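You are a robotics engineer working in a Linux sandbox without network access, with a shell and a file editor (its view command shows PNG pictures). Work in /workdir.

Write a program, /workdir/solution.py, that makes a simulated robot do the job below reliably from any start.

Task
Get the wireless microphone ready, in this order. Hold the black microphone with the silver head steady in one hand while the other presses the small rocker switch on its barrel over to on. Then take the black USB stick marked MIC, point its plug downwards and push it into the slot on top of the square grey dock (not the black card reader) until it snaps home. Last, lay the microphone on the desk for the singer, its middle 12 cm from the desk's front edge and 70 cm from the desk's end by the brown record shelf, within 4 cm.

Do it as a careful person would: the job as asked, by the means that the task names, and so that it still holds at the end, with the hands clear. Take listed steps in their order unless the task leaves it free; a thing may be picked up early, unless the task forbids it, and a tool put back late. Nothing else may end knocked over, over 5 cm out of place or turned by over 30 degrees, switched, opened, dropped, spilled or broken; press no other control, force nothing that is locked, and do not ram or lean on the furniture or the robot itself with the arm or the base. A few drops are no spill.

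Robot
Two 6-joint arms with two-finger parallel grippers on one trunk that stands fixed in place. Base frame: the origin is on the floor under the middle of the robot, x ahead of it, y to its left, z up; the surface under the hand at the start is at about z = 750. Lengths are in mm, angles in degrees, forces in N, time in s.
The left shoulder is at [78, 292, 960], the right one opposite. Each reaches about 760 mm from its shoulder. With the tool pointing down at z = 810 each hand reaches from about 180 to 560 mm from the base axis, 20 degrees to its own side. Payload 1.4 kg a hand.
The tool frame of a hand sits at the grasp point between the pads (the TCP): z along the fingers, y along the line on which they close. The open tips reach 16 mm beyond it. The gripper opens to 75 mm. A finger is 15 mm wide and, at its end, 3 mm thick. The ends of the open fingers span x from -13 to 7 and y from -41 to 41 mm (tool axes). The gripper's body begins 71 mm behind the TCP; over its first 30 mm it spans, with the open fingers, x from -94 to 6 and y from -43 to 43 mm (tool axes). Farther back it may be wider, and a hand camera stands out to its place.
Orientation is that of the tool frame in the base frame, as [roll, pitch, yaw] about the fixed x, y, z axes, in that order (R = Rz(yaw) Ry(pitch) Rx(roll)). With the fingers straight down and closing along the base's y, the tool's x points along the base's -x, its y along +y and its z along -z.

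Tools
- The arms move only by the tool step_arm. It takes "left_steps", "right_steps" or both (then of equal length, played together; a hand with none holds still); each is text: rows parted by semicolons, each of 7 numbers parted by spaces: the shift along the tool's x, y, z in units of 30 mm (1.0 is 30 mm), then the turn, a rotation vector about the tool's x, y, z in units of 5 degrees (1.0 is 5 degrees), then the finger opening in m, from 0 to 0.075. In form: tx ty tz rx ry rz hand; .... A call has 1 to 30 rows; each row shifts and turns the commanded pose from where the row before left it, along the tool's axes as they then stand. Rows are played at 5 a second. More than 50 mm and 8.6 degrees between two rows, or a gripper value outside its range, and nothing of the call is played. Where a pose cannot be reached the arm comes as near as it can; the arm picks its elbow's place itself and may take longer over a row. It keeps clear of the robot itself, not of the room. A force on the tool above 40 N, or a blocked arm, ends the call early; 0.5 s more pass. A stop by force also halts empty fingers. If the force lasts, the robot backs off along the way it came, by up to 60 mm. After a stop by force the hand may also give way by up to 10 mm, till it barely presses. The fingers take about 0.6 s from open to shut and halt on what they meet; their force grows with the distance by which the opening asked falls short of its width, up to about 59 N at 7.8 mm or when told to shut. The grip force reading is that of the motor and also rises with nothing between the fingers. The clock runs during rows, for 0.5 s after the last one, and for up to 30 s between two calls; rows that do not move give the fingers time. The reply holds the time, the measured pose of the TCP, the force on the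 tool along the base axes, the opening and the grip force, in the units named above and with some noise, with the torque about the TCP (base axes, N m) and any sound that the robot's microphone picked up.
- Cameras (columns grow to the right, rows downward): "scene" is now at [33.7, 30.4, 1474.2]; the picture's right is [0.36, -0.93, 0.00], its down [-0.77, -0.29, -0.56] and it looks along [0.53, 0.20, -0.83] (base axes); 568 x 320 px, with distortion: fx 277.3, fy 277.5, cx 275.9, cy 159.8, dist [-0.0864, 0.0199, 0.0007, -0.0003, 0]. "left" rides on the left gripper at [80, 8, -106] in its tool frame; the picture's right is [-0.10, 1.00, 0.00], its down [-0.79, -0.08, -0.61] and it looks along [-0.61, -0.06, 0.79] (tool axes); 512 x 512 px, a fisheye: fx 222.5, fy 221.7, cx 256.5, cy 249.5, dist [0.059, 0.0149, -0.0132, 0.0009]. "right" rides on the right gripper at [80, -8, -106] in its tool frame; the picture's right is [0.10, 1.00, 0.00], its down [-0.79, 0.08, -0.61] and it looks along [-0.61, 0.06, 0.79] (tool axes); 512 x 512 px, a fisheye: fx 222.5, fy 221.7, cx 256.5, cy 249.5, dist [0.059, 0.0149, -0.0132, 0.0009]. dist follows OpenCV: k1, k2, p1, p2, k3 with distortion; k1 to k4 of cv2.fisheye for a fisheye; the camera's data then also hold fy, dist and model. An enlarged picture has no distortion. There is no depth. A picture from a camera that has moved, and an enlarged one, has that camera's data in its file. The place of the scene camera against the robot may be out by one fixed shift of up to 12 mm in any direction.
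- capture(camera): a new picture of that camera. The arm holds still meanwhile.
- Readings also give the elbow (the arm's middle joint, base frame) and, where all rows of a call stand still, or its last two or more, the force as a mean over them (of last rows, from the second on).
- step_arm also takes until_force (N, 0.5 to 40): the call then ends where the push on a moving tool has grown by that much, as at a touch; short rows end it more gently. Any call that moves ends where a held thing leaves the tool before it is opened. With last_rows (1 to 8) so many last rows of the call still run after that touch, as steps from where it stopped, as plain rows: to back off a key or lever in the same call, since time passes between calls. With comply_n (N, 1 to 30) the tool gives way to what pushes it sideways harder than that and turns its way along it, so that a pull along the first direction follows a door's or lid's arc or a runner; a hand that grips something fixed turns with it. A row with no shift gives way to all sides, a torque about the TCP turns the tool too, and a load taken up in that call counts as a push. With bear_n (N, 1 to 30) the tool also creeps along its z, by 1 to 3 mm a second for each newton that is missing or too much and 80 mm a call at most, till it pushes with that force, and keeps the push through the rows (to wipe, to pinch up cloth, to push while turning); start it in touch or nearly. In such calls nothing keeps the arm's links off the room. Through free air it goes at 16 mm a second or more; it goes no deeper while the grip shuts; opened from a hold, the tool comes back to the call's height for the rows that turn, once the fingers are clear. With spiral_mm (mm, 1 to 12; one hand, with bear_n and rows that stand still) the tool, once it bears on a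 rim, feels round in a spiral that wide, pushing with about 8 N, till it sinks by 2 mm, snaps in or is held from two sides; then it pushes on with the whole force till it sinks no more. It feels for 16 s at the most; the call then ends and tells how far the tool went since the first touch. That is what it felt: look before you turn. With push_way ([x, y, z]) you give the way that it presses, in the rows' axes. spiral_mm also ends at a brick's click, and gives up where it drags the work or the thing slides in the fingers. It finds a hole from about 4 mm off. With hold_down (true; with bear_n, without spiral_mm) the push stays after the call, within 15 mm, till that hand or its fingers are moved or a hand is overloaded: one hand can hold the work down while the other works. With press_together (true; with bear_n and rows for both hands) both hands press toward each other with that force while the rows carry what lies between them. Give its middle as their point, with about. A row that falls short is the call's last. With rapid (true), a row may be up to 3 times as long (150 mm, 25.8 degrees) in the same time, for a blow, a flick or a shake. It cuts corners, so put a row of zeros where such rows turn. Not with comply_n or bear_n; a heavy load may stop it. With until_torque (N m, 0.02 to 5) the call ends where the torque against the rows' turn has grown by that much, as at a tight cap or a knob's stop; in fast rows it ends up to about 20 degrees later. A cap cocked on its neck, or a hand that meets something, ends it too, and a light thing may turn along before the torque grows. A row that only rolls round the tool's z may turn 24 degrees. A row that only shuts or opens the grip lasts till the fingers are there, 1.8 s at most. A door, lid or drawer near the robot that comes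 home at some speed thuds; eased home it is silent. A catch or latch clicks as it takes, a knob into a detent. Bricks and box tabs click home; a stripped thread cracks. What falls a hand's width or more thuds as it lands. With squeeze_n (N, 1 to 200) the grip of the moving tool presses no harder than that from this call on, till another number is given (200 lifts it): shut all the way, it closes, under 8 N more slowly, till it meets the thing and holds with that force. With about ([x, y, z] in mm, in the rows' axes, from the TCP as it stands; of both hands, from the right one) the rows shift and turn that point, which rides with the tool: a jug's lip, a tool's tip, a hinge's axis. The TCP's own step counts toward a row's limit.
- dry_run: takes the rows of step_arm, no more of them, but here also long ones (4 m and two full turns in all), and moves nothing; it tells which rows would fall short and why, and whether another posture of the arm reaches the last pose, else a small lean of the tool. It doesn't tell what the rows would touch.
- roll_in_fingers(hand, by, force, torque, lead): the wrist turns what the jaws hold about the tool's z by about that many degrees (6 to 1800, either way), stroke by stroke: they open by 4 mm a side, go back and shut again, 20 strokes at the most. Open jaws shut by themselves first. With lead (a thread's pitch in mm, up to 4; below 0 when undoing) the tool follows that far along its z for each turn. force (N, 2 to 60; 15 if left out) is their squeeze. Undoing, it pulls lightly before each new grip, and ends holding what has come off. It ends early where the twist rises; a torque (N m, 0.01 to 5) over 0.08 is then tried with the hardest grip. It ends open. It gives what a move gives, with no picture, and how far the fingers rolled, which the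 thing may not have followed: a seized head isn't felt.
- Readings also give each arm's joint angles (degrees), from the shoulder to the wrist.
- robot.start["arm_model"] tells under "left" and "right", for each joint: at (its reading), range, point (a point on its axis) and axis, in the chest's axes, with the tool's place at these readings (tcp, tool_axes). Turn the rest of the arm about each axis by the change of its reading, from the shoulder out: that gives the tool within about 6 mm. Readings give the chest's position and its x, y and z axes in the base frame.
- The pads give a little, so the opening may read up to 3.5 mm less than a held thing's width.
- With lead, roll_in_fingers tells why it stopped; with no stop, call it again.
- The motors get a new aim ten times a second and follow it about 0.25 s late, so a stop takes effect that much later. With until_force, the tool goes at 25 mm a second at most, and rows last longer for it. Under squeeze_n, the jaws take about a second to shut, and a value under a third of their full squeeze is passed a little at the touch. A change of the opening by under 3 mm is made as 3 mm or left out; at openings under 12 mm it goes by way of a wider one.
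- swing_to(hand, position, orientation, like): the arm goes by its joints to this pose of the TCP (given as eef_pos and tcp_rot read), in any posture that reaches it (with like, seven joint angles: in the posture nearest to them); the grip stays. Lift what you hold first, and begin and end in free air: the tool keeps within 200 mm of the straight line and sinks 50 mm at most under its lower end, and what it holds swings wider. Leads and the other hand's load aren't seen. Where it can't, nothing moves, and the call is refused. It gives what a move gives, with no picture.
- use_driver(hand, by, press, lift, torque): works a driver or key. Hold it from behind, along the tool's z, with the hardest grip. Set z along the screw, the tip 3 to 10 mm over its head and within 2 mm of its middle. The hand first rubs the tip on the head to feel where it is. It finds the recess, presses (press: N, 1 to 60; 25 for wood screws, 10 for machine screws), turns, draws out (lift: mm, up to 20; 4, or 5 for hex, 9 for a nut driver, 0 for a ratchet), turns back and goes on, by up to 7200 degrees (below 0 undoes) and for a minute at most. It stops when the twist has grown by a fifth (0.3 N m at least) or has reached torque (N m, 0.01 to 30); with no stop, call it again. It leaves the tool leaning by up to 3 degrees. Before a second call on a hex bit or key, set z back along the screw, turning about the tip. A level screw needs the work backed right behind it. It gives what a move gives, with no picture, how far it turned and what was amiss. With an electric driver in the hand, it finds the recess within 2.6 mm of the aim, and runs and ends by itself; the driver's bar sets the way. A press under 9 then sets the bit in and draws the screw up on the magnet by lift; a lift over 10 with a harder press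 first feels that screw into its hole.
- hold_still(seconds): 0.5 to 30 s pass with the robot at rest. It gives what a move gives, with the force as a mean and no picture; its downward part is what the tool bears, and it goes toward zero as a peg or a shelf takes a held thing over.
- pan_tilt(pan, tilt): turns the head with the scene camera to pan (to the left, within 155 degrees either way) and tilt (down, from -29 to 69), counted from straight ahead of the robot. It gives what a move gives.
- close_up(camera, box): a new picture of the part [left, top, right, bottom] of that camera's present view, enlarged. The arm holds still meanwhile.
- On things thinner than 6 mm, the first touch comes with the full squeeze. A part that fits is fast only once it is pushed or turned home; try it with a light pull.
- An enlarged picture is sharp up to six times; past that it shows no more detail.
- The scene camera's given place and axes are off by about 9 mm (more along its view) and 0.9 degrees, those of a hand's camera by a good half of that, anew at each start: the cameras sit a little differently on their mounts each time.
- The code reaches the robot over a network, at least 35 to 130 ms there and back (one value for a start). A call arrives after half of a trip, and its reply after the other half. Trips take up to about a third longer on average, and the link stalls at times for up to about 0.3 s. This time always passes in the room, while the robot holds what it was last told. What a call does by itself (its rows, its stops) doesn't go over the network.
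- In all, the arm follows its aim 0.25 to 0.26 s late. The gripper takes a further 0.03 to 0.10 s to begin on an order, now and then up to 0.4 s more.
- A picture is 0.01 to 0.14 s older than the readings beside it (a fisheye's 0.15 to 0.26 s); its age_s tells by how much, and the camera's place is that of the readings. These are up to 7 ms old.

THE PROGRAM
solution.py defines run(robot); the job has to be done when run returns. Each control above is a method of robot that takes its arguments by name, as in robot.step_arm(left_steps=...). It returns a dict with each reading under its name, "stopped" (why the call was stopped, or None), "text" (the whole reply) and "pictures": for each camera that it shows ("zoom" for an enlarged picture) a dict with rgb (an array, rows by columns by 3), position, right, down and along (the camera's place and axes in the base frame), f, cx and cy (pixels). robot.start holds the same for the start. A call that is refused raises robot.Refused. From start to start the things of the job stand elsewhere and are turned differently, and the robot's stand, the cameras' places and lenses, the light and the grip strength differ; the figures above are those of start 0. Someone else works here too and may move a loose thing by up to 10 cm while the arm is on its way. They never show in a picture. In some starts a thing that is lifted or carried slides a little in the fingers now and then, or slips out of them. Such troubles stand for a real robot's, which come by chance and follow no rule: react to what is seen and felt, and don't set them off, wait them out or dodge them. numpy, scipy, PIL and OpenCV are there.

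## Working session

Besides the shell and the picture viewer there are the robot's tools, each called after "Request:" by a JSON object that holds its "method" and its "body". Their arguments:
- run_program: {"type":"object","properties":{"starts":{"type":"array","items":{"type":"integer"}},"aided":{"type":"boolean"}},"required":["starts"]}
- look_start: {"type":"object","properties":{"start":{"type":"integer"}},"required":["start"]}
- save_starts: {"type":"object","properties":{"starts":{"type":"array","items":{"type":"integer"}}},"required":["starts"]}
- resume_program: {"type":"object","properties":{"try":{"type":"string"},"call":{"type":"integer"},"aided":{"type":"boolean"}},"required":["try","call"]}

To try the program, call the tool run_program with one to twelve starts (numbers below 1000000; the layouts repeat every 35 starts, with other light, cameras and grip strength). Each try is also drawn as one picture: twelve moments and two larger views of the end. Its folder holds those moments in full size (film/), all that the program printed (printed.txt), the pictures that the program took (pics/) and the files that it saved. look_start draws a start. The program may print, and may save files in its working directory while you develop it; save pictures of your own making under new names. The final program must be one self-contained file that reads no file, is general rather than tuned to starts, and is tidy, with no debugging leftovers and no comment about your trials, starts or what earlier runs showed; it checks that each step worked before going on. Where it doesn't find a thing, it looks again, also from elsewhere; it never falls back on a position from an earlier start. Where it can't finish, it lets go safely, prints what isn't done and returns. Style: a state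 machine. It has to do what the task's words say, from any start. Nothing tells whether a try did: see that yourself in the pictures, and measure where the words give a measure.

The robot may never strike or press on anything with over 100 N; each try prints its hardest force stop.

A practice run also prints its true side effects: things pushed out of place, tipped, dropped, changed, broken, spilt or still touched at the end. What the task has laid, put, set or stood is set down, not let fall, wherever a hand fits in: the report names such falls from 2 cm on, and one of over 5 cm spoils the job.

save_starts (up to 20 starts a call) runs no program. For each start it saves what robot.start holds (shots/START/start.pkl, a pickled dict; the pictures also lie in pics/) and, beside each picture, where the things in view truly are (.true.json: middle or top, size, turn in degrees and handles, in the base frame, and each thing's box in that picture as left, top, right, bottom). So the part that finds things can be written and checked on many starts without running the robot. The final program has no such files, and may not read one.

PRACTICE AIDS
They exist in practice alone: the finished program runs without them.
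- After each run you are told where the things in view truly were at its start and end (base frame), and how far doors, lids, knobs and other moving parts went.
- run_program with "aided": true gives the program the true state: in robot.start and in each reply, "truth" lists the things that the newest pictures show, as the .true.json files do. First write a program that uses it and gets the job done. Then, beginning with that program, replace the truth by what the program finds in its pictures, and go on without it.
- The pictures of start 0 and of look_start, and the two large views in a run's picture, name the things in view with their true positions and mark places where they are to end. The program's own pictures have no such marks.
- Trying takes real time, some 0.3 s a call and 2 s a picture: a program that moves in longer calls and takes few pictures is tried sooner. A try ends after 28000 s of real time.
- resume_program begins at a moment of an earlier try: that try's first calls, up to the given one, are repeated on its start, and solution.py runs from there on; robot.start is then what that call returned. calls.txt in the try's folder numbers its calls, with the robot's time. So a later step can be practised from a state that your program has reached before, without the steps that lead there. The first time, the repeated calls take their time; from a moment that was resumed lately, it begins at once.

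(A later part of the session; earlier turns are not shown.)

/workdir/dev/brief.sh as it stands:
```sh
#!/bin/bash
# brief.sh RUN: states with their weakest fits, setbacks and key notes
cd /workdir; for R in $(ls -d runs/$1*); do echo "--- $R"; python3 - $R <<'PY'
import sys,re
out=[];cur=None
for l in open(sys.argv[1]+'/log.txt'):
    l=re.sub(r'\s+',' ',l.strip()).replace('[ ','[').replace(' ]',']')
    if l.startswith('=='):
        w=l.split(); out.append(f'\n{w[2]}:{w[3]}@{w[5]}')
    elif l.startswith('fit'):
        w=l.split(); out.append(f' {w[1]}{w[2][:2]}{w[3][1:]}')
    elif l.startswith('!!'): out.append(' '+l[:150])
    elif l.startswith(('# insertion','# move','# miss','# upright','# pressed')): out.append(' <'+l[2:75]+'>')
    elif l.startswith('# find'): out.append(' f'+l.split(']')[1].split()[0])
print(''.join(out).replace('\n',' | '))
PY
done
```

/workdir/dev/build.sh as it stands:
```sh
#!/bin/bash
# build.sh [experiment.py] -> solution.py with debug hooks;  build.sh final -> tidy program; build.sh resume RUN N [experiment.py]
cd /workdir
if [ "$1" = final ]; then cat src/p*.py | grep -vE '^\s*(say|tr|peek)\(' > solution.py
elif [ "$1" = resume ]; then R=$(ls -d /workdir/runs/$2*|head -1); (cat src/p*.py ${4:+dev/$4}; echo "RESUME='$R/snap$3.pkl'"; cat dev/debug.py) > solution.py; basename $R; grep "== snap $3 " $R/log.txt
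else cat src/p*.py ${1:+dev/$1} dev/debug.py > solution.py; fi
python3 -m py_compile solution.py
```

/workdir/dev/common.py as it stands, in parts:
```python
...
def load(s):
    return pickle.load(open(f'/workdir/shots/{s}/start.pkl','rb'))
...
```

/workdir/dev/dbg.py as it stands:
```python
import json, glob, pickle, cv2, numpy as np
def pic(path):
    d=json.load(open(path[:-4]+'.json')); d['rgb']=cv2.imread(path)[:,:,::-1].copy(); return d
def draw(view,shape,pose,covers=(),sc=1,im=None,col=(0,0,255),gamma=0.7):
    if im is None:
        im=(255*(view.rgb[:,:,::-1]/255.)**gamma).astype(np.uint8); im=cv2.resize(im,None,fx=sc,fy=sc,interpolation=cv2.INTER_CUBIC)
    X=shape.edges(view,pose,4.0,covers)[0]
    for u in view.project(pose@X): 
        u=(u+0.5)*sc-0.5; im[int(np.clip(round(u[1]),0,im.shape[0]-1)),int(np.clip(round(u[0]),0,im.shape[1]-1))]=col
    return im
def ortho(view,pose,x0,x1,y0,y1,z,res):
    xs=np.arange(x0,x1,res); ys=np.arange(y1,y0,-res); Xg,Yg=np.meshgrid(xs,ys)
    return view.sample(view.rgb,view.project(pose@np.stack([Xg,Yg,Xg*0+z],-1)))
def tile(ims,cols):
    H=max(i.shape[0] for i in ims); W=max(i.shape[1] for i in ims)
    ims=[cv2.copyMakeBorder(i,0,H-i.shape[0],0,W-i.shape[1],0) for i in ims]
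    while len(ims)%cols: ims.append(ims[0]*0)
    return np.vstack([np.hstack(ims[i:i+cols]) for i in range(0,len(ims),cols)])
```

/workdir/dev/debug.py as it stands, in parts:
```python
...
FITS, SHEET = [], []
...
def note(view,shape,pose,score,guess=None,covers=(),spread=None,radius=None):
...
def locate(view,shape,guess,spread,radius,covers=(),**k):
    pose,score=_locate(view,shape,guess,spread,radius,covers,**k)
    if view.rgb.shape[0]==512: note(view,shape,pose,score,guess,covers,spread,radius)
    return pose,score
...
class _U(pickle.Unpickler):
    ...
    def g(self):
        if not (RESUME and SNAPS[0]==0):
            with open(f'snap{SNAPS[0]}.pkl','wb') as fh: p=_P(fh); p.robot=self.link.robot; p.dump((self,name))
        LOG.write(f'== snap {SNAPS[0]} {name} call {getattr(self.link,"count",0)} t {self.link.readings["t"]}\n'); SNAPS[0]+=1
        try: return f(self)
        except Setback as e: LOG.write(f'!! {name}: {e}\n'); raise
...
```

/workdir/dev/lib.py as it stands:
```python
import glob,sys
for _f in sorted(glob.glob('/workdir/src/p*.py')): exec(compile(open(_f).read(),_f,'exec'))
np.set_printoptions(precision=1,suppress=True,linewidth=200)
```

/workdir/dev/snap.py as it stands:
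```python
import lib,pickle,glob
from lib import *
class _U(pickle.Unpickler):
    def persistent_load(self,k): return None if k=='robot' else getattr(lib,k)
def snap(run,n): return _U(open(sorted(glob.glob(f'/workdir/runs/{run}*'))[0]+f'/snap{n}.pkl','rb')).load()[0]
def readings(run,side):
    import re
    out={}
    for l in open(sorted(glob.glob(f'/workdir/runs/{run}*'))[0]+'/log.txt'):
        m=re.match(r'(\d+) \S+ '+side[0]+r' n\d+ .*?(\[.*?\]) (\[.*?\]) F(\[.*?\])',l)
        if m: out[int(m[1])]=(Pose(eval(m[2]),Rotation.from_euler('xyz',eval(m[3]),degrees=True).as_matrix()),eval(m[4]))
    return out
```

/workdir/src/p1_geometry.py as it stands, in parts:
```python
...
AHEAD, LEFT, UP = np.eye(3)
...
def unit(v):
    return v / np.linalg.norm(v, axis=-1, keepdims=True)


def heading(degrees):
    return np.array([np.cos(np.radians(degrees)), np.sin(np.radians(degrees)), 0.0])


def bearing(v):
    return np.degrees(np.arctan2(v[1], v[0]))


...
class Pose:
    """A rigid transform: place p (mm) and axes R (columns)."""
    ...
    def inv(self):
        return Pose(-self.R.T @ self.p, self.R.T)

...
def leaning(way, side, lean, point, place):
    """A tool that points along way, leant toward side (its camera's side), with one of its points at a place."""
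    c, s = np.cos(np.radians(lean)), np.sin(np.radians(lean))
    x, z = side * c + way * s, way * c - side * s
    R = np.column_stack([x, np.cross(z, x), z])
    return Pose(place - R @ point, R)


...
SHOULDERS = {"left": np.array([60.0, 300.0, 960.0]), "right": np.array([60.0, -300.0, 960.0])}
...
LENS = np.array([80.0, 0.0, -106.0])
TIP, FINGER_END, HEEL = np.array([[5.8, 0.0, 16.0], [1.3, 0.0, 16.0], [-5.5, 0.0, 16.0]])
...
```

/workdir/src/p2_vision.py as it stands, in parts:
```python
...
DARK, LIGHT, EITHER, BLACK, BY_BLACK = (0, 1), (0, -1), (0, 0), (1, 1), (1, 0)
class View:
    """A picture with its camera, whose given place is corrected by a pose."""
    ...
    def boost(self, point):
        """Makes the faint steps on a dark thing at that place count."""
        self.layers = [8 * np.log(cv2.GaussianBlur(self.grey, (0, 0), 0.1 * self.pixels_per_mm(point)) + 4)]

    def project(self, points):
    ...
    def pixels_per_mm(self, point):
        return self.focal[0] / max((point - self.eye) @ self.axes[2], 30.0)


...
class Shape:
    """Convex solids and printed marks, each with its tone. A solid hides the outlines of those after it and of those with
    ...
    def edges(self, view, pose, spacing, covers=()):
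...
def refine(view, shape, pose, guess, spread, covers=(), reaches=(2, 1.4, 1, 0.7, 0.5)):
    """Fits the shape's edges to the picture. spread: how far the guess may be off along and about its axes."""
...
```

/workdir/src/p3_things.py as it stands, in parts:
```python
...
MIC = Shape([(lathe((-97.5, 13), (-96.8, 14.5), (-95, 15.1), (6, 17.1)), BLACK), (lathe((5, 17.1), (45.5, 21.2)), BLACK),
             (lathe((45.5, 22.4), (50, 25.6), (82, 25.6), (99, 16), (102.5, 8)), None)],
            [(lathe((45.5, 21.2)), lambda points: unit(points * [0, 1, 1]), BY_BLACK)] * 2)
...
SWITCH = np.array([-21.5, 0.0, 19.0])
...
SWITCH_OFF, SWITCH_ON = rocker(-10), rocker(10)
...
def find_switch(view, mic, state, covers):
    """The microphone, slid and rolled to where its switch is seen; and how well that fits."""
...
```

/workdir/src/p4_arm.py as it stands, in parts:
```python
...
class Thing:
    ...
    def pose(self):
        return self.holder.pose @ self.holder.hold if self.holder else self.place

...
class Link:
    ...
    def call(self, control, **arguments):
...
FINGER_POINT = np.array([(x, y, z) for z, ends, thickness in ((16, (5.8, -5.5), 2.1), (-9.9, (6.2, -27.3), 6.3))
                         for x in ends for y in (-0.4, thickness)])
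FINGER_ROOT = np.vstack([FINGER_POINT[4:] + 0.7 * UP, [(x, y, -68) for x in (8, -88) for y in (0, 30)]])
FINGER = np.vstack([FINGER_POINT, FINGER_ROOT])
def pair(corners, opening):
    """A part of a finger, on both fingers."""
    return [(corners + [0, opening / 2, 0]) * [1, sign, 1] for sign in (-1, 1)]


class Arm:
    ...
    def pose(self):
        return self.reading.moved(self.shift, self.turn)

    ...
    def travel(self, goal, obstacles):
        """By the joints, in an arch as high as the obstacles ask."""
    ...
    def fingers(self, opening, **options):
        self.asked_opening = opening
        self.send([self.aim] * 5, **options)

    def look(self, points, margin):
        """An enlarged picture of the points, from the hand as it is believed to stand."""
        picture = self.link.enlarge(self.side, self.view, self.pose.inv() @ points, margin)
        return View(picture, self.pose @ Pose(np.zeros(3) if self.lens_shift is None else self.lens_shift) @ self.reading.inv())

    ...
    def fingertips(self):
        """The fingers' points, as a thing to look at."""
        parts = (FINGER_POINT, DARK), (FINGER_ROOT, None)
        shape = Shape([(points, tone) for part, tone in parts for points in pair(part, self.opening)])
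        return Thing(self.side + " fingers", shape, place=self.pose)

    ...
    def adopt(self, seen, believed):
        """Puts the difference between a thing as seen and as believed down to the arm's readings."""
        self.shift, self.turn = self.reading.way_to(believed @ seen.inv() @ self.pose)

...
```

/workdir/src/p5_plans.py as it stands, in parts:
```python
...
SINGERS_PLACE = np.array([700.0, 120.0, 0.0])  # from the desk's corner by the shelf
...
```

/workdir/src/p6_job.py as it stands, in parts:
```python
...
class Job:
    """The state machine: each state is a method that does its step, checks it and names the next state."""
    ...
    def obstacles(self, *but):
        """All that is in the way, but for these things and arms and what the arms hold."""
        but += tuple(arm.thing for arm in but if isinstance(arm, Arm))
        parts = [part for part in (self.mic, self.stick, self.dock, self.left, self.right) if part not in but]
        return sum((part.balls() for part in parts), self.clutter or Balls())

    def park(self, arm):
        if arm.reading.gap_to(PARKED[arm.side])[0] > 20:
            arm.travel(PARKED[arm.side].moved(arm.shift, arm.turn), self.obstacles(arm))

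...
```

Request:
{"method": "resume_program", "body": {"try": "046_start5", "call": 30, "aided": true}}

```text
start 5: the program ran to its end; ended at 165 s after 94 calls; force stops 0; side effects: microphone is still touched; picture: runs/047_start5/film.png
truly, at the start (base frame, mm): wireless microphone middle [522.0, 101.0, 772.0], turned -135.0 degrees; microphone switch middle [516.0, 124.0, 787.0], turned to -10.0 degrees (shut -10.0, open 10.0); usb dock middle [586.0, -74.0, 766.0], turned 178.0 degrees; pitch wheel middle [382.0, -403.0, 790.0], turned to -0.0 degrees (shut -40.0, open 40.0); modulation wheel middle [361.0, -425.0, 790.0], turned to -0.0 degrees (shut 0.0, open 80.0); octave down button middle [425.0, -445.0, 807.0], slid to -0.0 (shut 0.0, open 2.0); volume slider middle [338.0, -447.0, 813.0], slid to 22.0 (shut 0.0, open 44.0); octave up button middle [405.0, -466.0, 807.0], slid to -0.0 (shut 0.0, open 2.0); usb stick middle [545.0, -240.0, 754.0], turned -65.0 degrees; midi keyboard power switch middle [382.0, -489.0, 808.0], turned to 10.0 degrees (shut -10.0, open 10.0); first octave c key middle [322.0, -477.0, 799.0], turned to -0.0 degrees (shut 0.0, open 3.0); usb stick middle [561.0, -351.0, 754.0], turned -73.0 degrees; usb stick middle [582.0, -306.0, 754.0], turned -35.0 degrees; usb stick middle [585.0, -259.0, 754.0], turned -56.0 degrees; first octave c sharp key middle [338.0, -508.0, 804.0], turned to -0.0 degrees (shut 0.0, open 3.0); first octave d key middle [305.0, -497.0, 799.0], turned to -0.0 degrees (shut 0.0, open 3.0)
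truly, at the end (base frame, mm): wireless microphone middle [428.0, -25.0, 792.0], turned 99.0 degrees; microphone switch middle [421.0, -9.0, 813.0], turned to 10.0 degrees (shut -10.0, open 10.0); usb dock middle [586.0, -74.0, 766.0], turned 178.0 degrees; microphone receiver middle [410.0, -14.0, 754.0], turned -135.0 degrees; card reader middle [623.0, 13.0, 763.0], turned -133.0 degrees; reader cord middle [616.0, -71.0, 754.0]; usb stick middle [545.0, -240.0, 754.0], turned -65.0 degrees; usb stick middle [585.0, -259.0, 754.0], turned -56.0 degrees; usb stick middle [582.0, -306.0, 754.0], turned -35.0 degrees; memory card middle [776.0, -11.0, 751.0], turned -125.0 degrees; usb stick middle [561.0, -351.0, 754.0], turned -73.0 degrees; memory card middle [816.0, 16.0, 751.0], turned -150.0 degrees
truly, parts that move: microphone switch turns from -10 (shut) to 10 (open) degrees: -10 at the start, -10 to 10 on the way, 10 at the end; pitch wheel turns from -40 (shut) to 40 (open) degrees: -0 at the start, -0 to -0 on the way, -0 at the end; modulation wheel turns from 0 (shut) to 80 (open) degrees: -0 at the start, -0 to -0 on the way, -0 at the end; octave down button slides from 0 (shut) to 2 (open) mm: -0 at the start, -0 to -0 on the way, -0 at the end; volume slider slides from 0 (shut) to 44 (open) mm: 22 at the start, 22 to 22 on the way, 22 at the end; octave up button slides from 0 (shut) to 2 (open) mm: -0 at the start, -0 to -0 on the way, -0 at the end; midi keyboard power switch turns from -10 (shut) to 10 (open) degrees: 10 at the start, 10 to 10 on the way, 10 at the end; first octave c key turns from 0 (shut) to 3 (open) degrees: -0 at the start, -0 to -0 on the way, -0 at the end
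done: switch the microphone on
NOT done: plug the MIC stick into the dock
NOT done: lay the microphone at the singer's place
```

```bash
cd /workdir; dev/brief.sh 047; grep -h "^# pressed\|^# tip" runs/047_start5/log.txt | cut -c1-220; cd dev; python3 - <<'E'
import cv2,pickle,numpy as np
from dbg import tile
F=pickle.load(open('/workdir/runs/047_start5/fits.pkl','rb'))
ks=[i for i,f in enumerate(F) if f['radius'] is None and f['score'] in (0.8,1.4,2.0,2.6,3.2)]
print(ks)
cv2.imwrite('v.png',tile([cv2.resize(cv2.imread(f'/workdir/runs/047_start5/fit{f:02d}.png'),None,fx=.55,fy=.55,interpolation=cv2.INTER_AREA) for f in ks],5))
E
```

```text
--- runs/047_start5
 | 0:offer_mic@30 0mi.81 1mi.87 2of.94 3on.51 | 1:press_switch@38 4mi.86 5of.83 6on.44 7mi.79 8of.62 9on.33 <pressed 3.2 true [426.0, -26.0, 792.0] tilt 102 roll 2 yaw -71 sw [419.0,> 15mi.48 16mi.85 17of.93 18on.43 | 2:press_switch@66 19mi.83 20of.96 21on.37 22mi.38 23mi.84 24of.70 25on.24 <pressed 3.2 true [428.0, -26.0, 792.0] tilt 102 roll 2 yaw -71 sw [421.0,> 31mi.87 32of.80 33on.53 | 3:press_switch@95 34mi.83 35of.94 36on.38 37mi.82 38of.79 39on.57 <pressed 3.2 true [428.0, -25.0, 792.0] tilt 102 roll 2 yaw -70 sw [421.0,> 45mi.83 46of.25 47on.77 | 4:return_mic@124
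# tip [-0.1 -0.1  7.2]
# pressed 3.2 true [426.0, -26.0, 792.0] tilt 102 roll 2 yaw -71 sw [419.0, -9.0, 814.0] -9.1 | believed [433.4 -27.6 811.9] pitch 12 roll 6 yaw -75 sw [424.9  -4.1 825.9]
# tip [ 1.4 -5.8  5.5]
# pressed 3.2 true [428.0, -26.0, 792.0] tilt 102 roll 2 yaw -71 sw [421.0, -9.0, 814.0] -10.0 | believed [434.8 -28.  811.6] pitch 12 roll 1 yaw -75 sw [427.7  -4.  825.6]
# tip [-1.9 -1.   5.4]
# pressed 3.2 true [428.0, -25.0, 792.0] tilt 102 roll 2 yaw -70 sw [421.0, -9.0, 813.0] 10.0 | believed [435.9 -27.  811.5] pitch 12 roll 1 yaw -74 sw [428.9  -2.9 825.5]
[10, 11, 12, 13, 14, 26, 27, 28, 29, 30, 40, 41, 42, 43, 44]
```

View /workdir/dev/v.png

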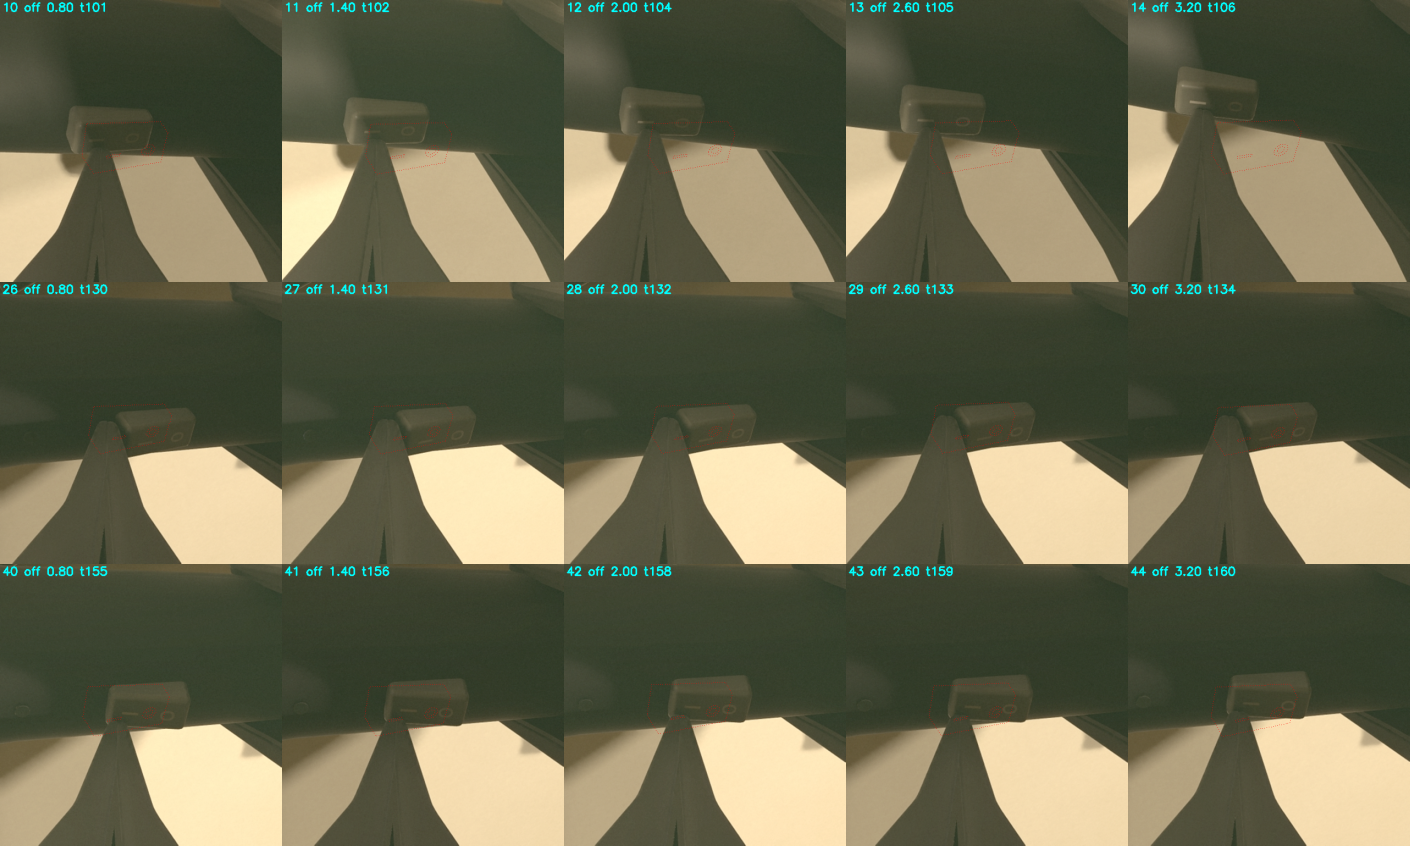

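```bash
cd /workdir/dev; python3 - <<'E'
import json,glob
for t in json.load(open(glob.glob('/workdir/shots/5/pics/*scene*.true.json')[0])) if 0 else []: pass
f=glob.glob('/workdir/shots/5/**/*scene*.true.json',recursive=True)[0]; d=json.load(open(f))
d=d if isinstance(d,list) else d.get('things',d)
for t in d:
    if 'microphone' in t['name'] and 'rec' not in t['name']: print(t)
E
cat > t32.py <<'E'
from snap import *
P=lambda t:Pose(*t)
F=pickle.load(open('/workdir/runs/047_start5/fits.pkl','rb'))
np.set_printoptions(precision=2)
for n,ks,st in ((2,(10,11,12),SWITCH_OFF),(3,(26,28,30),SWITCH_OFF),(4,(40,42,44),SWITCH_ON)):
    j=snap('047_start5',n); R=j.right
    for k in ks:
        f=F[k]; v=View(f['pic']); g=P(f['pose']); j.link.readings=f['readings']
        Rt=R.reading
        # camera in tool is fixed: recover tool from the view
        raw=sorted(glob.glob('/workdir/runs/047_start5/pics/*zoom*.json'))
        import json
        c=min((json.load(open(r)) for r in raw),key=lambda c:abs(c['f']-f['pic']['f'])+abs(c['cx']-f['pic']['cx'])+abs(c['cy']-f['pic']['cy'])+np.linalg.norm(Rt.inv()@np.array(c['position'])-(80,-8,-106)))
        A=np.array([c['right'],c['down'],c['along']]); C=v.axes.T@A
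        tool=Pose(v.eye,C@Rt.R)@Pose(-(Rt.inv()@np.array(c['position'])+R.lens_shift))
        cov=[tool@p for p in pair(FINGER,0)]
        m,s=locate(v,MIC,g,(1,6,6,.1,6,6),10,cov)
        v.boost(m@SWITCH); w,s2=find_switch(v,m,st,cov)
        w2,s3=refine(v,st,w,w,(40,40,40,4,.3,.3),cov,reaches=(.4,.3,.3,.3))
        print(k,round(s,2),round(s2,2),'TIP',w.inv()@(tool@TIP),'HEEL',w.inv()@(tool@HEEL),'free depth',round(np.linalg.norm(w2@SWITCH-v.eye)-np.linalg.norm(w@SWITCH-v.eye),1),'LOS',w.R.T@unit(w@SWITCH-v.eye))
E
python3 t32.py
```

```text
{'name': 'wireless microphone', 'centre': [522.0, 101.0, 772.0], 'size': [51.0, 51.0, 196.0], 'yaw': -135.0, 'tilt': 86, 'foot_top_z': [736.0, 808.0], 'box': [253, 88, 320, 111]}
{'name': 'microphone switch', 'centre': [516.0, 124.0, 787.0], 'handles': [[519.0, 120.0, 792.0]], 'moves': 'turns', 'axis': [0.93, 0.34, -0.16], 'pivot': [516.0, 124.0, 786.0], 'now': -10.0, 'shut_open': [-10.0, 10.0]}
10 0.43 0.65 TIP [-16.36  -4.15  28.31] HEEL [-17.37   6.95  30.16] free depth -3.8 LOS [-0.29  0.59 -0.75]
11 0.49 0.79 TIP [-17.71  -2.8   26.81] HEEL [-18.99   8.25  28.77] free depth -0.0 LOS [-0.27  0.6  -0.75]
12 0.2 0.29 TIP [-11.08 -12.27  16.17] HEEL [-10.66  -2.43  21.7 ] free depth -0.2 LOS [-0.29  0.86 -0.41]
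26 0.49 0.69 TIP [-8.77 -8.61 23.29] HEEL [-9.07  2.52 25.22] free depth -4.2 LOS [-0.36  0.63 -0.69]
28 0.44 0.48 TIP [-8.97 -7.94 23.72] HEEL [-9.45  3.24 25.31] free depth 3.0 LOS [-0.32  0.61 -0.72]
30 0.45 0.67 TIP [-7.45 -9.69 24.  ] HEEL [-7.83  1.32 26.51] free depth -5.3 LOS [-0.36  0.66 -0.65]
40 0.44 0.19 TIP [-11.29  -6.89  29.9 ] HEEL [-11.95   4.23  31.8 ] free depth -4.4 LOS [-0.37  0.6  -0.71]
42 0.49 0.43 TIP [-14.4  -21.21  18.58] HEEL [-14.82 -13.12  26.46] free depth -2.0 LOS [-0.31  0.93 -0.2 ]
44 0.43 0.57 TIP [-10.88  -6.    28.64] HEEL [-10.97   5.15  30.48] free depth -4.8 LOS [-0.32  0.61 -0.72]
```

```bash
cd /workdir/dev; cat > t33.py <<'E'
from snap import *
import re
P=lambda t:Pose(*t)
for run in ('044_start1','044_start10','044_start13','046_start1','046_start5','046_start10'):
    F=pickle.load(open(f'/workdir/runs/{run}/fits.pkl','rb')); out=[]
    for l in open(f'/workdir/runs/{run}/log.txt'):
        if l.startswith('=='): n=int(l.split()[2]); st=l.split()[3]; fits=[]
        m=re.match(r'\s+fit (\d+) (mic|stick)',l)
        if m: fits.append(int(m[1]))
        m=re.match(r'\d+ \S+ ([lr]) n.* o([\d.]+)/',l)
        if m:
            side={'l':'left','r':'right'}[m[1]]
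            if out and out[-1].endswith('o'): out[-1]+=m[2]
        if l.startswith('# touched'):
            j=snap(run,n); a=getattr(j,side)
            for k in fits[-2:]:
                j.link.readings=F[k]['readings']; a.adopt(P(F[k]['pose']),P(F[k]['guess']))
            z=float(l.split('[')[1].split(']')[0].split()[2]); f=F[fits[-1]]; los=unit(f['pose'][0]-f['pic']['position'])
            out.append(f"{side[0]} {f['name']} {a.shift[2]-z:.1f} (los z {los[2]:.2f}) o")
    print(run,' | '.join(out))
E
python3 t33.py
```

```text
044_start1 l mic 7.1 (los z -0.30) o30.8 | l mic -12.3 (los z -0.31) o31.1 | l mic 11.3 (los z -0.31) o30.8 | r stick 8.3 (los z -0.99) o17.9 | l mic 8.8 (los z -0.29) o30.8
044_start10 l mic -13.4 (los z -0.31) o31.1 | l mic -23.4 (los z -0.29) o31.1 | l mic -29.2 (los z -0.28) o31.1
044_start13 l mic 11.4 (los z -0.33) o30.7 | l mic -18.9 (los z -0.30) o30.9 | r stick 5.6 (los z -0.73) o17.9 | l stick 5.4 (los z -0.89) o17.7
046_start1 l mic 3.0 (los z -0.35) o31.5 | l mic 3.1 (los z -0.35) o31.5
046_start5 l mic 4.2 (los z -0.29) o31.6 | l mic 5.0 (los z -0.31) o31.6
046_start10 l mic 5.9 (los z -0.36) o31.4
```

```bash
cd /workdir/dev; cat > t34.py <<'E'
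from snap import *
P=lambda t:Pose(*t)
for run in ('044_start1','044_start10','044_start13','044_start5','046_start1','046_start5','046_start10'):
    j=snap(run,3); u=unit(TIP-LENS)
    print(run,[(a.lens_shift,round(a.lens_shift@u,1)) for a in (j.left,j.right)])
for run,n,k,side in (('044_start1',25,83,'right'),('044_start13',17,36,'left')):
    j=snap(run,n); a=getattr(j,side); f=pickle.load(open(f'/workdir/runs/{run}/fits.pkl','rb'))[k]
    print(run,a.pose.R.T@(f['pose'][0]-f['guess'][0]), f['pose'][0]-f['guess'][0])
E
python3 t34.py; ls t2[0-5].py; head -50 t23.py t24.py t25.py | cut -c1-220
```

```text
044_start1 [(array([-7.1,  1.6, 10.3]), np.float64(12.5)), (array([-4.1, -0.7,  5.8]), np.float64(7.1))]
044_start10 [(array([-11.9,  -1.6,  11.9]), np.float64(16.4)), (array([-2.2, -3.9,  0.8]), np.float64(1.8))]
044_start13 [(array([-9.3,  0.4,  3.7]), np.float64(8.0)), (array([-2.1, -1.6,  1.9]), np.float64(2.7))]
044_start5 [(array([-2.6,  1.5, 13.6]), np.float64(13.0)), (array([-4.7,  4.4,  5.2]), np.float64(6.9))]
046_start1 [(array([-7.1,  1.6, 10.2]), np.float64(12.4)), (array([-3.8, -0.9,  5.7]), np.float64(6.8))]
046_start5 [(array([-2.8,  1.3, 13.8]), np.float64(13.2)), (array([-4.8,  4.2,  5.1]), np.float64(6.8))]
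046_start10 [(array([-11.7,  -1.6,  12.3]), np.float64(16.6)), (array([-2.3, -3.6,  0.9]), np.float64(1.9))]
044_start1 [-5.9  0.6  6.3] [-1.1  0.2 -8.6]
044_start13 [ 2.4 -1.6  0.2] [ 0.  -2.9 -0.4]
t20.py
t21.py
t22.py
t23.py
t24.py
t25.py
==> t23.py <==
from lib import *
from dbg import tile
import pickle
P=lambda t:Pose(*t)
F=pickle.load(open('/workdir/runs/044_start10/fits.pkl','rb')); ims=[]
for a in (12,13):
    f=F[a]; v=View(f['pic']); p=P(f['pose']); sh=MIC if f['name']=='mic' else SWITCH_OFF
    im=cv2.resize((255*(v.rgb[:,:,::-1]/255.)**0.7).astype(np.uint8),None,fx=1.5,fy=1.5,interpolation=cv2.INTER_CUBIC)
    full=Shape([(q,DARK) for q,_ in sh.solids],sh.marks)
    for u in (v.project(p@full.edges(v,p,3.0)[0])+.5)*1.5-.5:
        if 0<u[0]<767 and 0<u[1]<767: im[int(round(u[1])),int(round(u[0]))]=(0,0,255)
    ims.append(im); print(p.inv()@v.eye)
cv2.imwrite('v.png',tile(ims,2))

==> t24.py <==
from lib import *
from dbg import tile,pic
import pickle
P=lambda t:Pose(*t)
ims=[];low=[]
for run,a in (('044_start5',2),('044_start13',70),('044_start10',3),('044_start13',15)):
    f=pickle.load(open(f'/workdir/runs/{run}/fits.pkl','rb'))[a]; v=View(f['pic'])
    ims.append(cv2.imread(f'/workdir/runs/{run}/fit{a:02d}.png')); low.append(cv2.cvtColor((v.layers[1]*170).astype(np.uint8),cv2.COLOR_GRAY2BGR))
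cv2.imwrite('v.png',cv2.resize(tile(ims+low,4),None,fx=.72,fy=.72,interpolation=cv2.INTER_AREA))

==> t25.py <==
from lib import *
from dbg import tile,pic
ims=[];low=[]
for run,place in (('044_start5',(532,113,750)),('044_start10',(532,113,750)),('044_start1',(600,110,750)),('039_start3',(532,113,750))):
    fs=sorted(glob.glob(f'/workdir/runs/{run}/pics/*zoom*.png')); v=View(pic(fs[0])); p,s=find_mic(v,np.array(place,float)); print(run,s,p.p,v.rgb.shape)
    im=v.rgb[:,:,::-1].copy(); lo=cv2.cvtColor((v.layers[1]*170).astype(np.uint8),cv2.COLOR_GRAY2BGR)
    for u in v.project(p@MIC.edges(v,p,3.0)[0]):
        if v.shows(u): lo[int(round(u[1])),int(round(u[0]))]=(0,0,255)
    ims.append(im); low.append(lo)
cv2.imwrite('v.png',cv2.resize(tile(ims+low,4),None,fx=.72,fy=.72,interpolation=cv2.INTER_AREA))
```

```bash
cd /workdir/dev; cat t20.py | cut -c1-200 | head -40; cat > e18.py <<'E'
MOST_SETBACKS=0
def gauge_cameras(self):
    for arm in (self.right, self.left):
        spot = self.desk.corner @ SINGERS_PLACE
        side = heading(bearing(SHOULDERS[arm.side] - spot))
        arm.asked_opening = 50
        arm.travel(leaning(-UP, side, 10, TIP, spot + 80 * side + 80 * UP), self.obstacles(arm))
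        for o in (50,74,50,30,14,0):
            arm.fingers(o)
            f=arm.fingertips(); self.link.call("hold_still", seconds=0.5)
            v=arm.look(f.pose@f.landmarks,20); note(v,f.shape,f.pose,o); FITS[-1]['side']=arm.side
        self.park(arm)
Job.gauge_cameras=gauge_cameras
E
./build.sh e18.py
```

```text
from lib import *
from calib import sdist
from dbg import tile
import pickle
from scipy.optimize import least_squares
F=pickle.load(open('/workdir/runs/041_start3/fits.pkl','rb'))
P=lambda t:Pose(*t)
groups=[(2,3,4),(5,6,7),(8,9,10),(11,13,15),(12,14,16)]
def model(q):
    xt,xh,zh,t0,t1,xf,xb,zk,y0,y1,hb=q
    point=np.array([(xt,y0,16),(xt,t0,16),(xh,y0,zh),(xh,t0,zh),(xf,y1,zk),(xf,t1,zk),(xb,y1,zk),(xb+hb,t1,zk)])
    root=np.vstack([point[4:]+(0,0,0.7),[(10,0,-70),(10,30,-65),(-90,0,-70),(-90,30,-65)]])
    return point,root
q0=np.array([1,-8,16,2.7,7.2,4,-28,-9,0,0,0.]); sig=np.array([3,3,1,1,3,5,6,4,1,1,3.])
def shape(q,o,own=False):
    a,b=model(q); return Shape([(p,DARK) for p in pair(a,o)]+([] if own else [(p,None) for p in pair(b,o)]))
x=np.concatenate([q0,np.zeros(30)])
def pose(x,g,k):
    d=x[11+6*g:17+6*g]; return P(F[k]['pose'])@Pose(d[:3],turn(d[3:]))
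V={k:View(F[k]['pic']) for g in groups for k in g}; O={k:F[k]['readings']['right_opening'] for k in V}
for reach in(4,3,3,2,2,1.5,1,1,.7):
    data=[]
    for g,ks in enumerate(groups):
        for k in ks:
            v=V[k]; p=pose(x,g,k); sh=shape(x[:11],O[k],g==4); X,n,t=sh.edges(v,p,4.); uv=v.project(p@X); ppm=v.pixels_per_mm(p.p)
            gap,st=nearest_edges(v,uv,n,t,max(2,reach*ppm)); ok=(st>0.3)&v.shows(uv)&(X[:,2]>x[7]+1.5)
            e=(uv+gap[:,None]*n)[ok]; data.append((g,k,e,(X[ok,1]>0).astype(int) if O[k]>1 else None,ppm))
    def res(x):
        out=[(x[:11]-q0)/sig*.3]; d=x[11:35].reshape(4,6)
        W=np.array([P(F[groups[g][0]]['pose']).R@d[g,:3] for g in range(4)]); out.append(((W-W.mean(0))/1.5*.3).ravel()); out.append(d[:,3:].ravel()/2*.3); out.append(x[35:]/np.array([5,5,5,.5,.5,.5])
        for g,k,e,part,ppm in data:
            hs=[hull(V[k],pose(x,g,k)@s)[1] for s in pair(model(x[:11])[0],O[k])]
            if len(e): out.append(np.minimum(sdist(e,hs[0]),sdist(e,hs[1]))/ppm)
        return np.concatenate(out)
    r=least_squares(res,x,loss='cauchy',f_scale=reach/4,max_nfev=6,diff_step=None,x_scale=1.0); x=r.x
    print(reach,np.round(x[:11],1),round(np.median(np.abs(r.fun)),3))
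print(x[11:].reshape(5,6))
ims=[]
for g,ks in enumerate(groups):
    for k in ks[1:] if g<4 else ks[:2]:
```

Request:
{"method": "run_program", "body": {"starts": [5,13], "aided": true}}

```text
start 5: the program ran to its end; ended at 70 s after 48 calls; force stops 0; side effects: none; picture: runs/048_start5/film.png
truly, at the start (base frame, mm): wireless microphone middle [522.0, 101.0, 772.0], turned -135.0 degrees; microphone switch middle [516.0, 124.0, 787.0], turned to -10.0 degrees (shut -10.0, open 10.0); usb dock middle [586.0, -74.0, 766.0], turned 178.0 degrees; pitch wheel middle [382.0, -403.0, 790.0], turned to -0.0 degrees (shut -40.0, open 40.0); modulation wheel middle [361.0, -425.0, 790.0], turned to -0.0 degrees (shut 0.0, open 80.0); octave down button middle [425.0, -445.0, 807.0], slid to -0.0 (shut 0.0, open 2.0); volume slider middle [338.0, -447.0, 813.0], slid to 22.0 (shut 0.0, open 44.0); octave up button middle [405.0, -466.0, 807.0], slid to -0.0 (shut 0.0, open 2.0); usb stick middle [545.0, -240.0, 754.0], turned -65.0 degrees; midi keyboard power switch middle [382.0, -489.0, 808.0], turned to 10.0 degrees (shut -10.0, open 10.0); first octave c key middle [322.0, -477.0, 799.0], turned to -0.0 degrees (shut 0.0, open 3.0); usb stick middle [561.0, -351.0, 754.0], turned -73.0 degrees; usb stick middle [582.0, -306.0, 754.0], turned -35.0 degrees; usb stick middle [585.0, -259.0, 754.0], turned -56.0 degrees; first octave c sharp key middle [338.0, -508.0, 804.0], turned to -0.0 degrees (shut 0.0, open 3.0); first octave d key middle [305.0, -497.0, 799.0], turned to -0.0 degrees (shut 0.0, open 3.0)
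truly, at the end (base frame, mm): wireless microphone middle [522.0, 101.0, 772.0], turned -135.0 degrees; usb dock middle [586.0, -74.0, 766.0], turned 178.0 degrees; first octave f key middle [272.0, -528.0, 799.0], turned to -0.0 degrees (shut 0.0, open 3.0); first octave g key middle [255.0, -547.0, 799.0], turned to -0.0 degrees (shut 0.0, open 3.0); first octave e key middle [286.0, -515.0, 799.0], turned to -0.0 degrees (shut 0.0, open 3.0); first octave a key middle [237.0, -566.0, 799.0], turned to -0.0 degrees (shut 0.0, open 3.0); first octave f sharp key middle [289.0, -559.0, 804.0], turned to -0.0 degrees (shut 0.0, open 3.0); first octave g sharp key middle [270.0, -579.0, 804.0], turned to -0.0 degrees (shut 0.0, open 3.0); first octave d key middle [305.0, -497.0, 799.0], turned to -0.0 degrees (shut 0.0, open 3.0); first octave d sharp key middle [318.0, -529.0, 804.0], turned to -0.0 degrees (shut 0.0, open 3.0); first octave b key middle [219.0, -584.0, 799.0], turned to -0.0 degrees (shut 0.0, open 3.0); first octave a sharp key middle [251.0, -599.0, 804.0], turned to -0.0 degrees (shut 0.0, open 3.0); volume slider middle [338.0, -447.0, 813.0], slid to 22.0 (shut 0.0, open 44.0); first octave c key middle [322.0, -477.0, 799.0], turned to -0.0 degrees (shut 0.0, open 3.0); first octave c sharp key middle [338.0, -508.0, 804.0], turned to -0.0 degrees (shut 0.0, open 3.0); second octave c key middle [206.0, -598.0, 799.0], turned to -0.0 degrees (shut 0.0, open 3.0)
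truly, parts that move: microphone switch turns from -10 (shut) to 10 (open) degrees: -10 at the start, -10 to -10 on the way, -10 at the end; pitch wheel turns from -40 (shut) to 40 (open) degrees: -0 at the start, -0 to -0 on the way, -0 at the end; modulation wheel turns from 0 (shut) to 80 (open) degrees: -0 at the start, -0 to -0 on the way, -0 at the end; octave down button slides from 0 (shut) to 2 (open) mm: -0 at the start, -0 to -0 on the way, -0 at the end; volume slider slides from 0 (shut) to 44 (open) mm: 22 at the start, 22 to 22 on the way, 22 at the end; octave up button slides from 0 (shut) to 2 (open) mm: -0 at the start, -0 to -0 on the way, -0 at the end; midi keyboard power switch turns from -10 (shut) to 10 (open) degrees: 10 at the start, 10 to 10 on the way, 10 at the end; first octave c key turns from 0 (shut) to 3 (open) degrees: -0 at the start, -0 to -0 on the way, -0 at the end
NOT done: switch the microphone on
NOT done: plug the MIC stick into the dock
NOT done: lay the microphone at the singer's place

start 13: the program ran to its end; ended at 72 s after 48 calls; force stops 0; side effects: none; picture: runs/048_start13/film.png
truly, at the start (base frame, mm): wireless microphone middle [522.0, 31.0, 772.0], turned -135.0 degrees; usb dock middle [593.0, -174.0, 766.0], turned 63.0 degrees; microphone receiver middle [410.0, -85.0, 754.0], turned -135.0 degrees; pitch wheel middle [382.0, -474.0, 790.0], turned to -0.0 degrees (shut -40.0, open 40.0); usb stick middle [545.0, -310.0, 754.0], turned -65.0 degrees; modulation wheel middle [361.0, -495.0, 790.0], turned to -0.0 degrees (shut 0.0, open 80.0); volume slider middle [338.0, -518.0, 813.0], slid to 22.0 (shut 0.0, open 44.0); reader cord middle [578.0, -136.0, 754.0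]; octave down button middle [425.0, -515.0, 807.0], slid to -0.0 (shut 0.0, open 2.0); usb stick middle [585.0, -330.0, 754.0], turned -57.0 degrees; first octave c key middle [323.0, -548.0, 799.0], turned to -0.0 degrees (shut 0.0, open 3.0); octave up button middle [405.0, -537.0, 807.0], slid to -0.0 (shut 0.0, open 2.0)
truly, at the end (base frame, mm): wireless microphone middle [522.0, 31.0, 772.0], turned -135.0 degrees; usb dock middle [593.0, -174.0, 766.0], turned 63.0 degrees; desk front top [138.0, -421.0, 750.0], turned -135.0 degrees; volume slider middle [338.0, -518.0, 813.0], slid to 22.0 (shut 0.0, open 44.0); first octave d key middle [305.0, -568.0, 799.0], turned to -0.0 degrees (shut 0.0, open 3.0); first octave e key middle [286.0, -586.0, 799.0], turned to -0.0 degrees (shut 0.0, open 3.0); first octave c key middle [323.0, -548.0, 799.0], turned to -0.0 degrees (shut 0.0, open 3.0); first octave f key middle [272.0, -599.0, 799.0], turned to -0.0 degrees (shut 0.0, open 3.0); first octave g key middle [255.0, -618.0, 799.0], turned to -0.0 degrees (shut 0.0, open 3.0); first octave d sharp key middle [318.0, -600.0, 804.0], turned to -0.0 degrees (shut 0.0, open 3.0); first octave c sharp key middle [338.0, -579.0, 804.0], turned to -0.0 degrees (shut 0.0, open 3.0); first octave f sharp key middle [289.0, -630.0, 804.0], turned to -0.0 degrees (shut 0.0, open 3.0); first octave a key middle [237.0, -637.0, 799.0], turned to -0.0 degrees (shut 0.0, open 3.0); modulation wheel middle [361.0, -495.0, 790.0], turned to -0.0 degrees (shut 0.0, open 80.0); first octave g sharp key middle [270.0, -650.0, 804.0], turned to -0.0 degrees (shut 0.0, open 3.0); midi keyboard power switch middle [382.0, -560.0, 808.0], turned to 10.0 degrees (shut -10.0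, open 10.0)
truly, parts that move: pitch wheel turns from -40 (shut) to 40 (open) degrees: -0 at the start, -0 to -0 on the way, -0 at the end; modulation wheel turns from 0 (shut) to 80 (open) degrees: -0 at the start, -0 to -0 on the way, -0 at the end; volume slider slides from 0 (shut) to 44 (open) mm: 22 at the start, 22 to 22 on the way, 22 at the end; octave down button slides from 0 (shut) to 2 (open) mm: -0 at the start, -0 to -0 on the way, -0 at the end; first octave c key turns from 0 (shut) to 3 (open) degrees: -0 at the start, -0 to -0 on the way, -0 at the end; octave up button slides from 0 (shut) to 2 (open) mm: -0 at the start, -0 to -0 on the way, -0 at the end; first octave d key turns from 0 (shut) to 3 (open) degrees: -0 at the start, -0 to -0 on the way, -0 at the end; first octave e key turns from 0 (shut) to 3 (open) degrees: -0 at the start, -0 to -0 on the way, -0 at the end
NOT done: switch the microphone on
NOT done: plug the MIC stick into the dock
NOT done: lay the microphone at the singer's place
```

```bash
cd /workdir/dev; cat > t35.py <<'E'
from lib import *
from dbg import tile
import pickle
P=lambda t:Pose(*t)
def tips(o): return Shape([(p,t) for part,t in ((FINGER_POINT,DARK),(FINGER_ROOT,None)) for p in pair(part,o)])
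ims=[]
for run in ('048_start5','048_start13'):
    F=[f for f in pickle.load(open(f'/workdir/runs/{run}/fits.pkl','rb')) if 'side' in f]
    for i,f in enumerate(F):
        v=View(f['pic']); g=P(f['pose']); o=f['readings'][f['side']+'_opening']
        p,s=locate(v,tips(o),g,(4,4,4,.4,.4,.4),12); sh=TIP-g.inv()@(p@TIP)
        print(run,f['side'],o,round(s,2),sh,round(sh@unit(TIP-LENS),1))
        if run=='048_start5' and i in (0,3,4,5,9,11):
            c=v.project(p@(TIP+(0,o/2 if o>20 else 0,-6))); k=14/v.pixels_per_mm(p@TIP); M=np.array([[k,0,230-k*c[0]],[0,k,170-k*c[1]]])
            im=cv2.warpAffine((255*(v.rgb[:,:,::-1]/255.)**0.7).astype(np.uint8),M,(460,380),flags=cv2.INTER_CUBIC)
            for u in v.project(p@tips(o).edges(v,p,2.0)[0]):
                w=M@[*u,1]; cv2.circle(im,(int(w[0]),int(w[1])),1,(0,0,255))
            ims.append(im)
cv2.imwrite('v.png',tile(ims,3))
E
python3 t35.py
```

```text
048_start5 right 49.9 0.9 [-5.   4.   5.2] 7.1
048_start5 right 74.1 1.0 [-4.3  4.3  4.5] 6.0
048_start5 right 49.9 0.89 [-4.8  4.3  5.5] 7.2
048_start5 right 30.0 0.84 [-5.6  4.3  6.4] 8.3
048_start5 right 14.0 0.93 [-7.3  4.4  8.7] 11.2
048_start5 right 0.0 1.0 [-0.5  4.  -0.3] 0.0
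048_start5 left 49.9 1.0 [-2.8  1.5 13.5] 13.0
048_start5 left 74.1 1.0 [-2.1  1.5 12.5] 11.8
048_start5 left 49.9 1.0 [-2.6  1.6 13.6] 13.0
048_start5 left 30.0 0.99 [-3.3  1.5 14.4] 14.0
048_start5 left 14.0 0.59 [3.4 3.3 2.7] 0.6
048_start5 left 0.0 1.0 [5.  2.5 2.9] -0.1
048_start13 right 50.1 0.85 [-2.2 -1.6  2. ] 2.8
048_start13 right 74.0 1.0 [-1.5 -1.8  1.1] 1.8
048_start13 right 50.1 0.85 [-2.1 -1.4  2. ] 2.7
048_start13 right 30.0 0.88 [-2.9 -1.1  3.7] 4.7
048_start13 right 14.0 0.77 [-4.5 -0.9  5.8] 7.3
048_start13 right 0.0 0.99 [ 0.2 -1.5  0.2] 0.1
048_start13 left 50.1 0.72 [-9.7  0.7  3.7] 8.2
048_start13 left 74.0 0.99 [-9.6  0.8  3.2] 7.7
048_start13 left 50.1 0.72 [-9.8  0.7  3.6] 8.2
048_start13 left 30.0 0.99 [-10.7   0.5   5.3] 10.1
048_start13 left 14.0 0.62 [-6.7  1.7 -2.6] 1.2
048_start13 left 0.0 1.0 [-5.1  0.9 -2.7] 0.4
```

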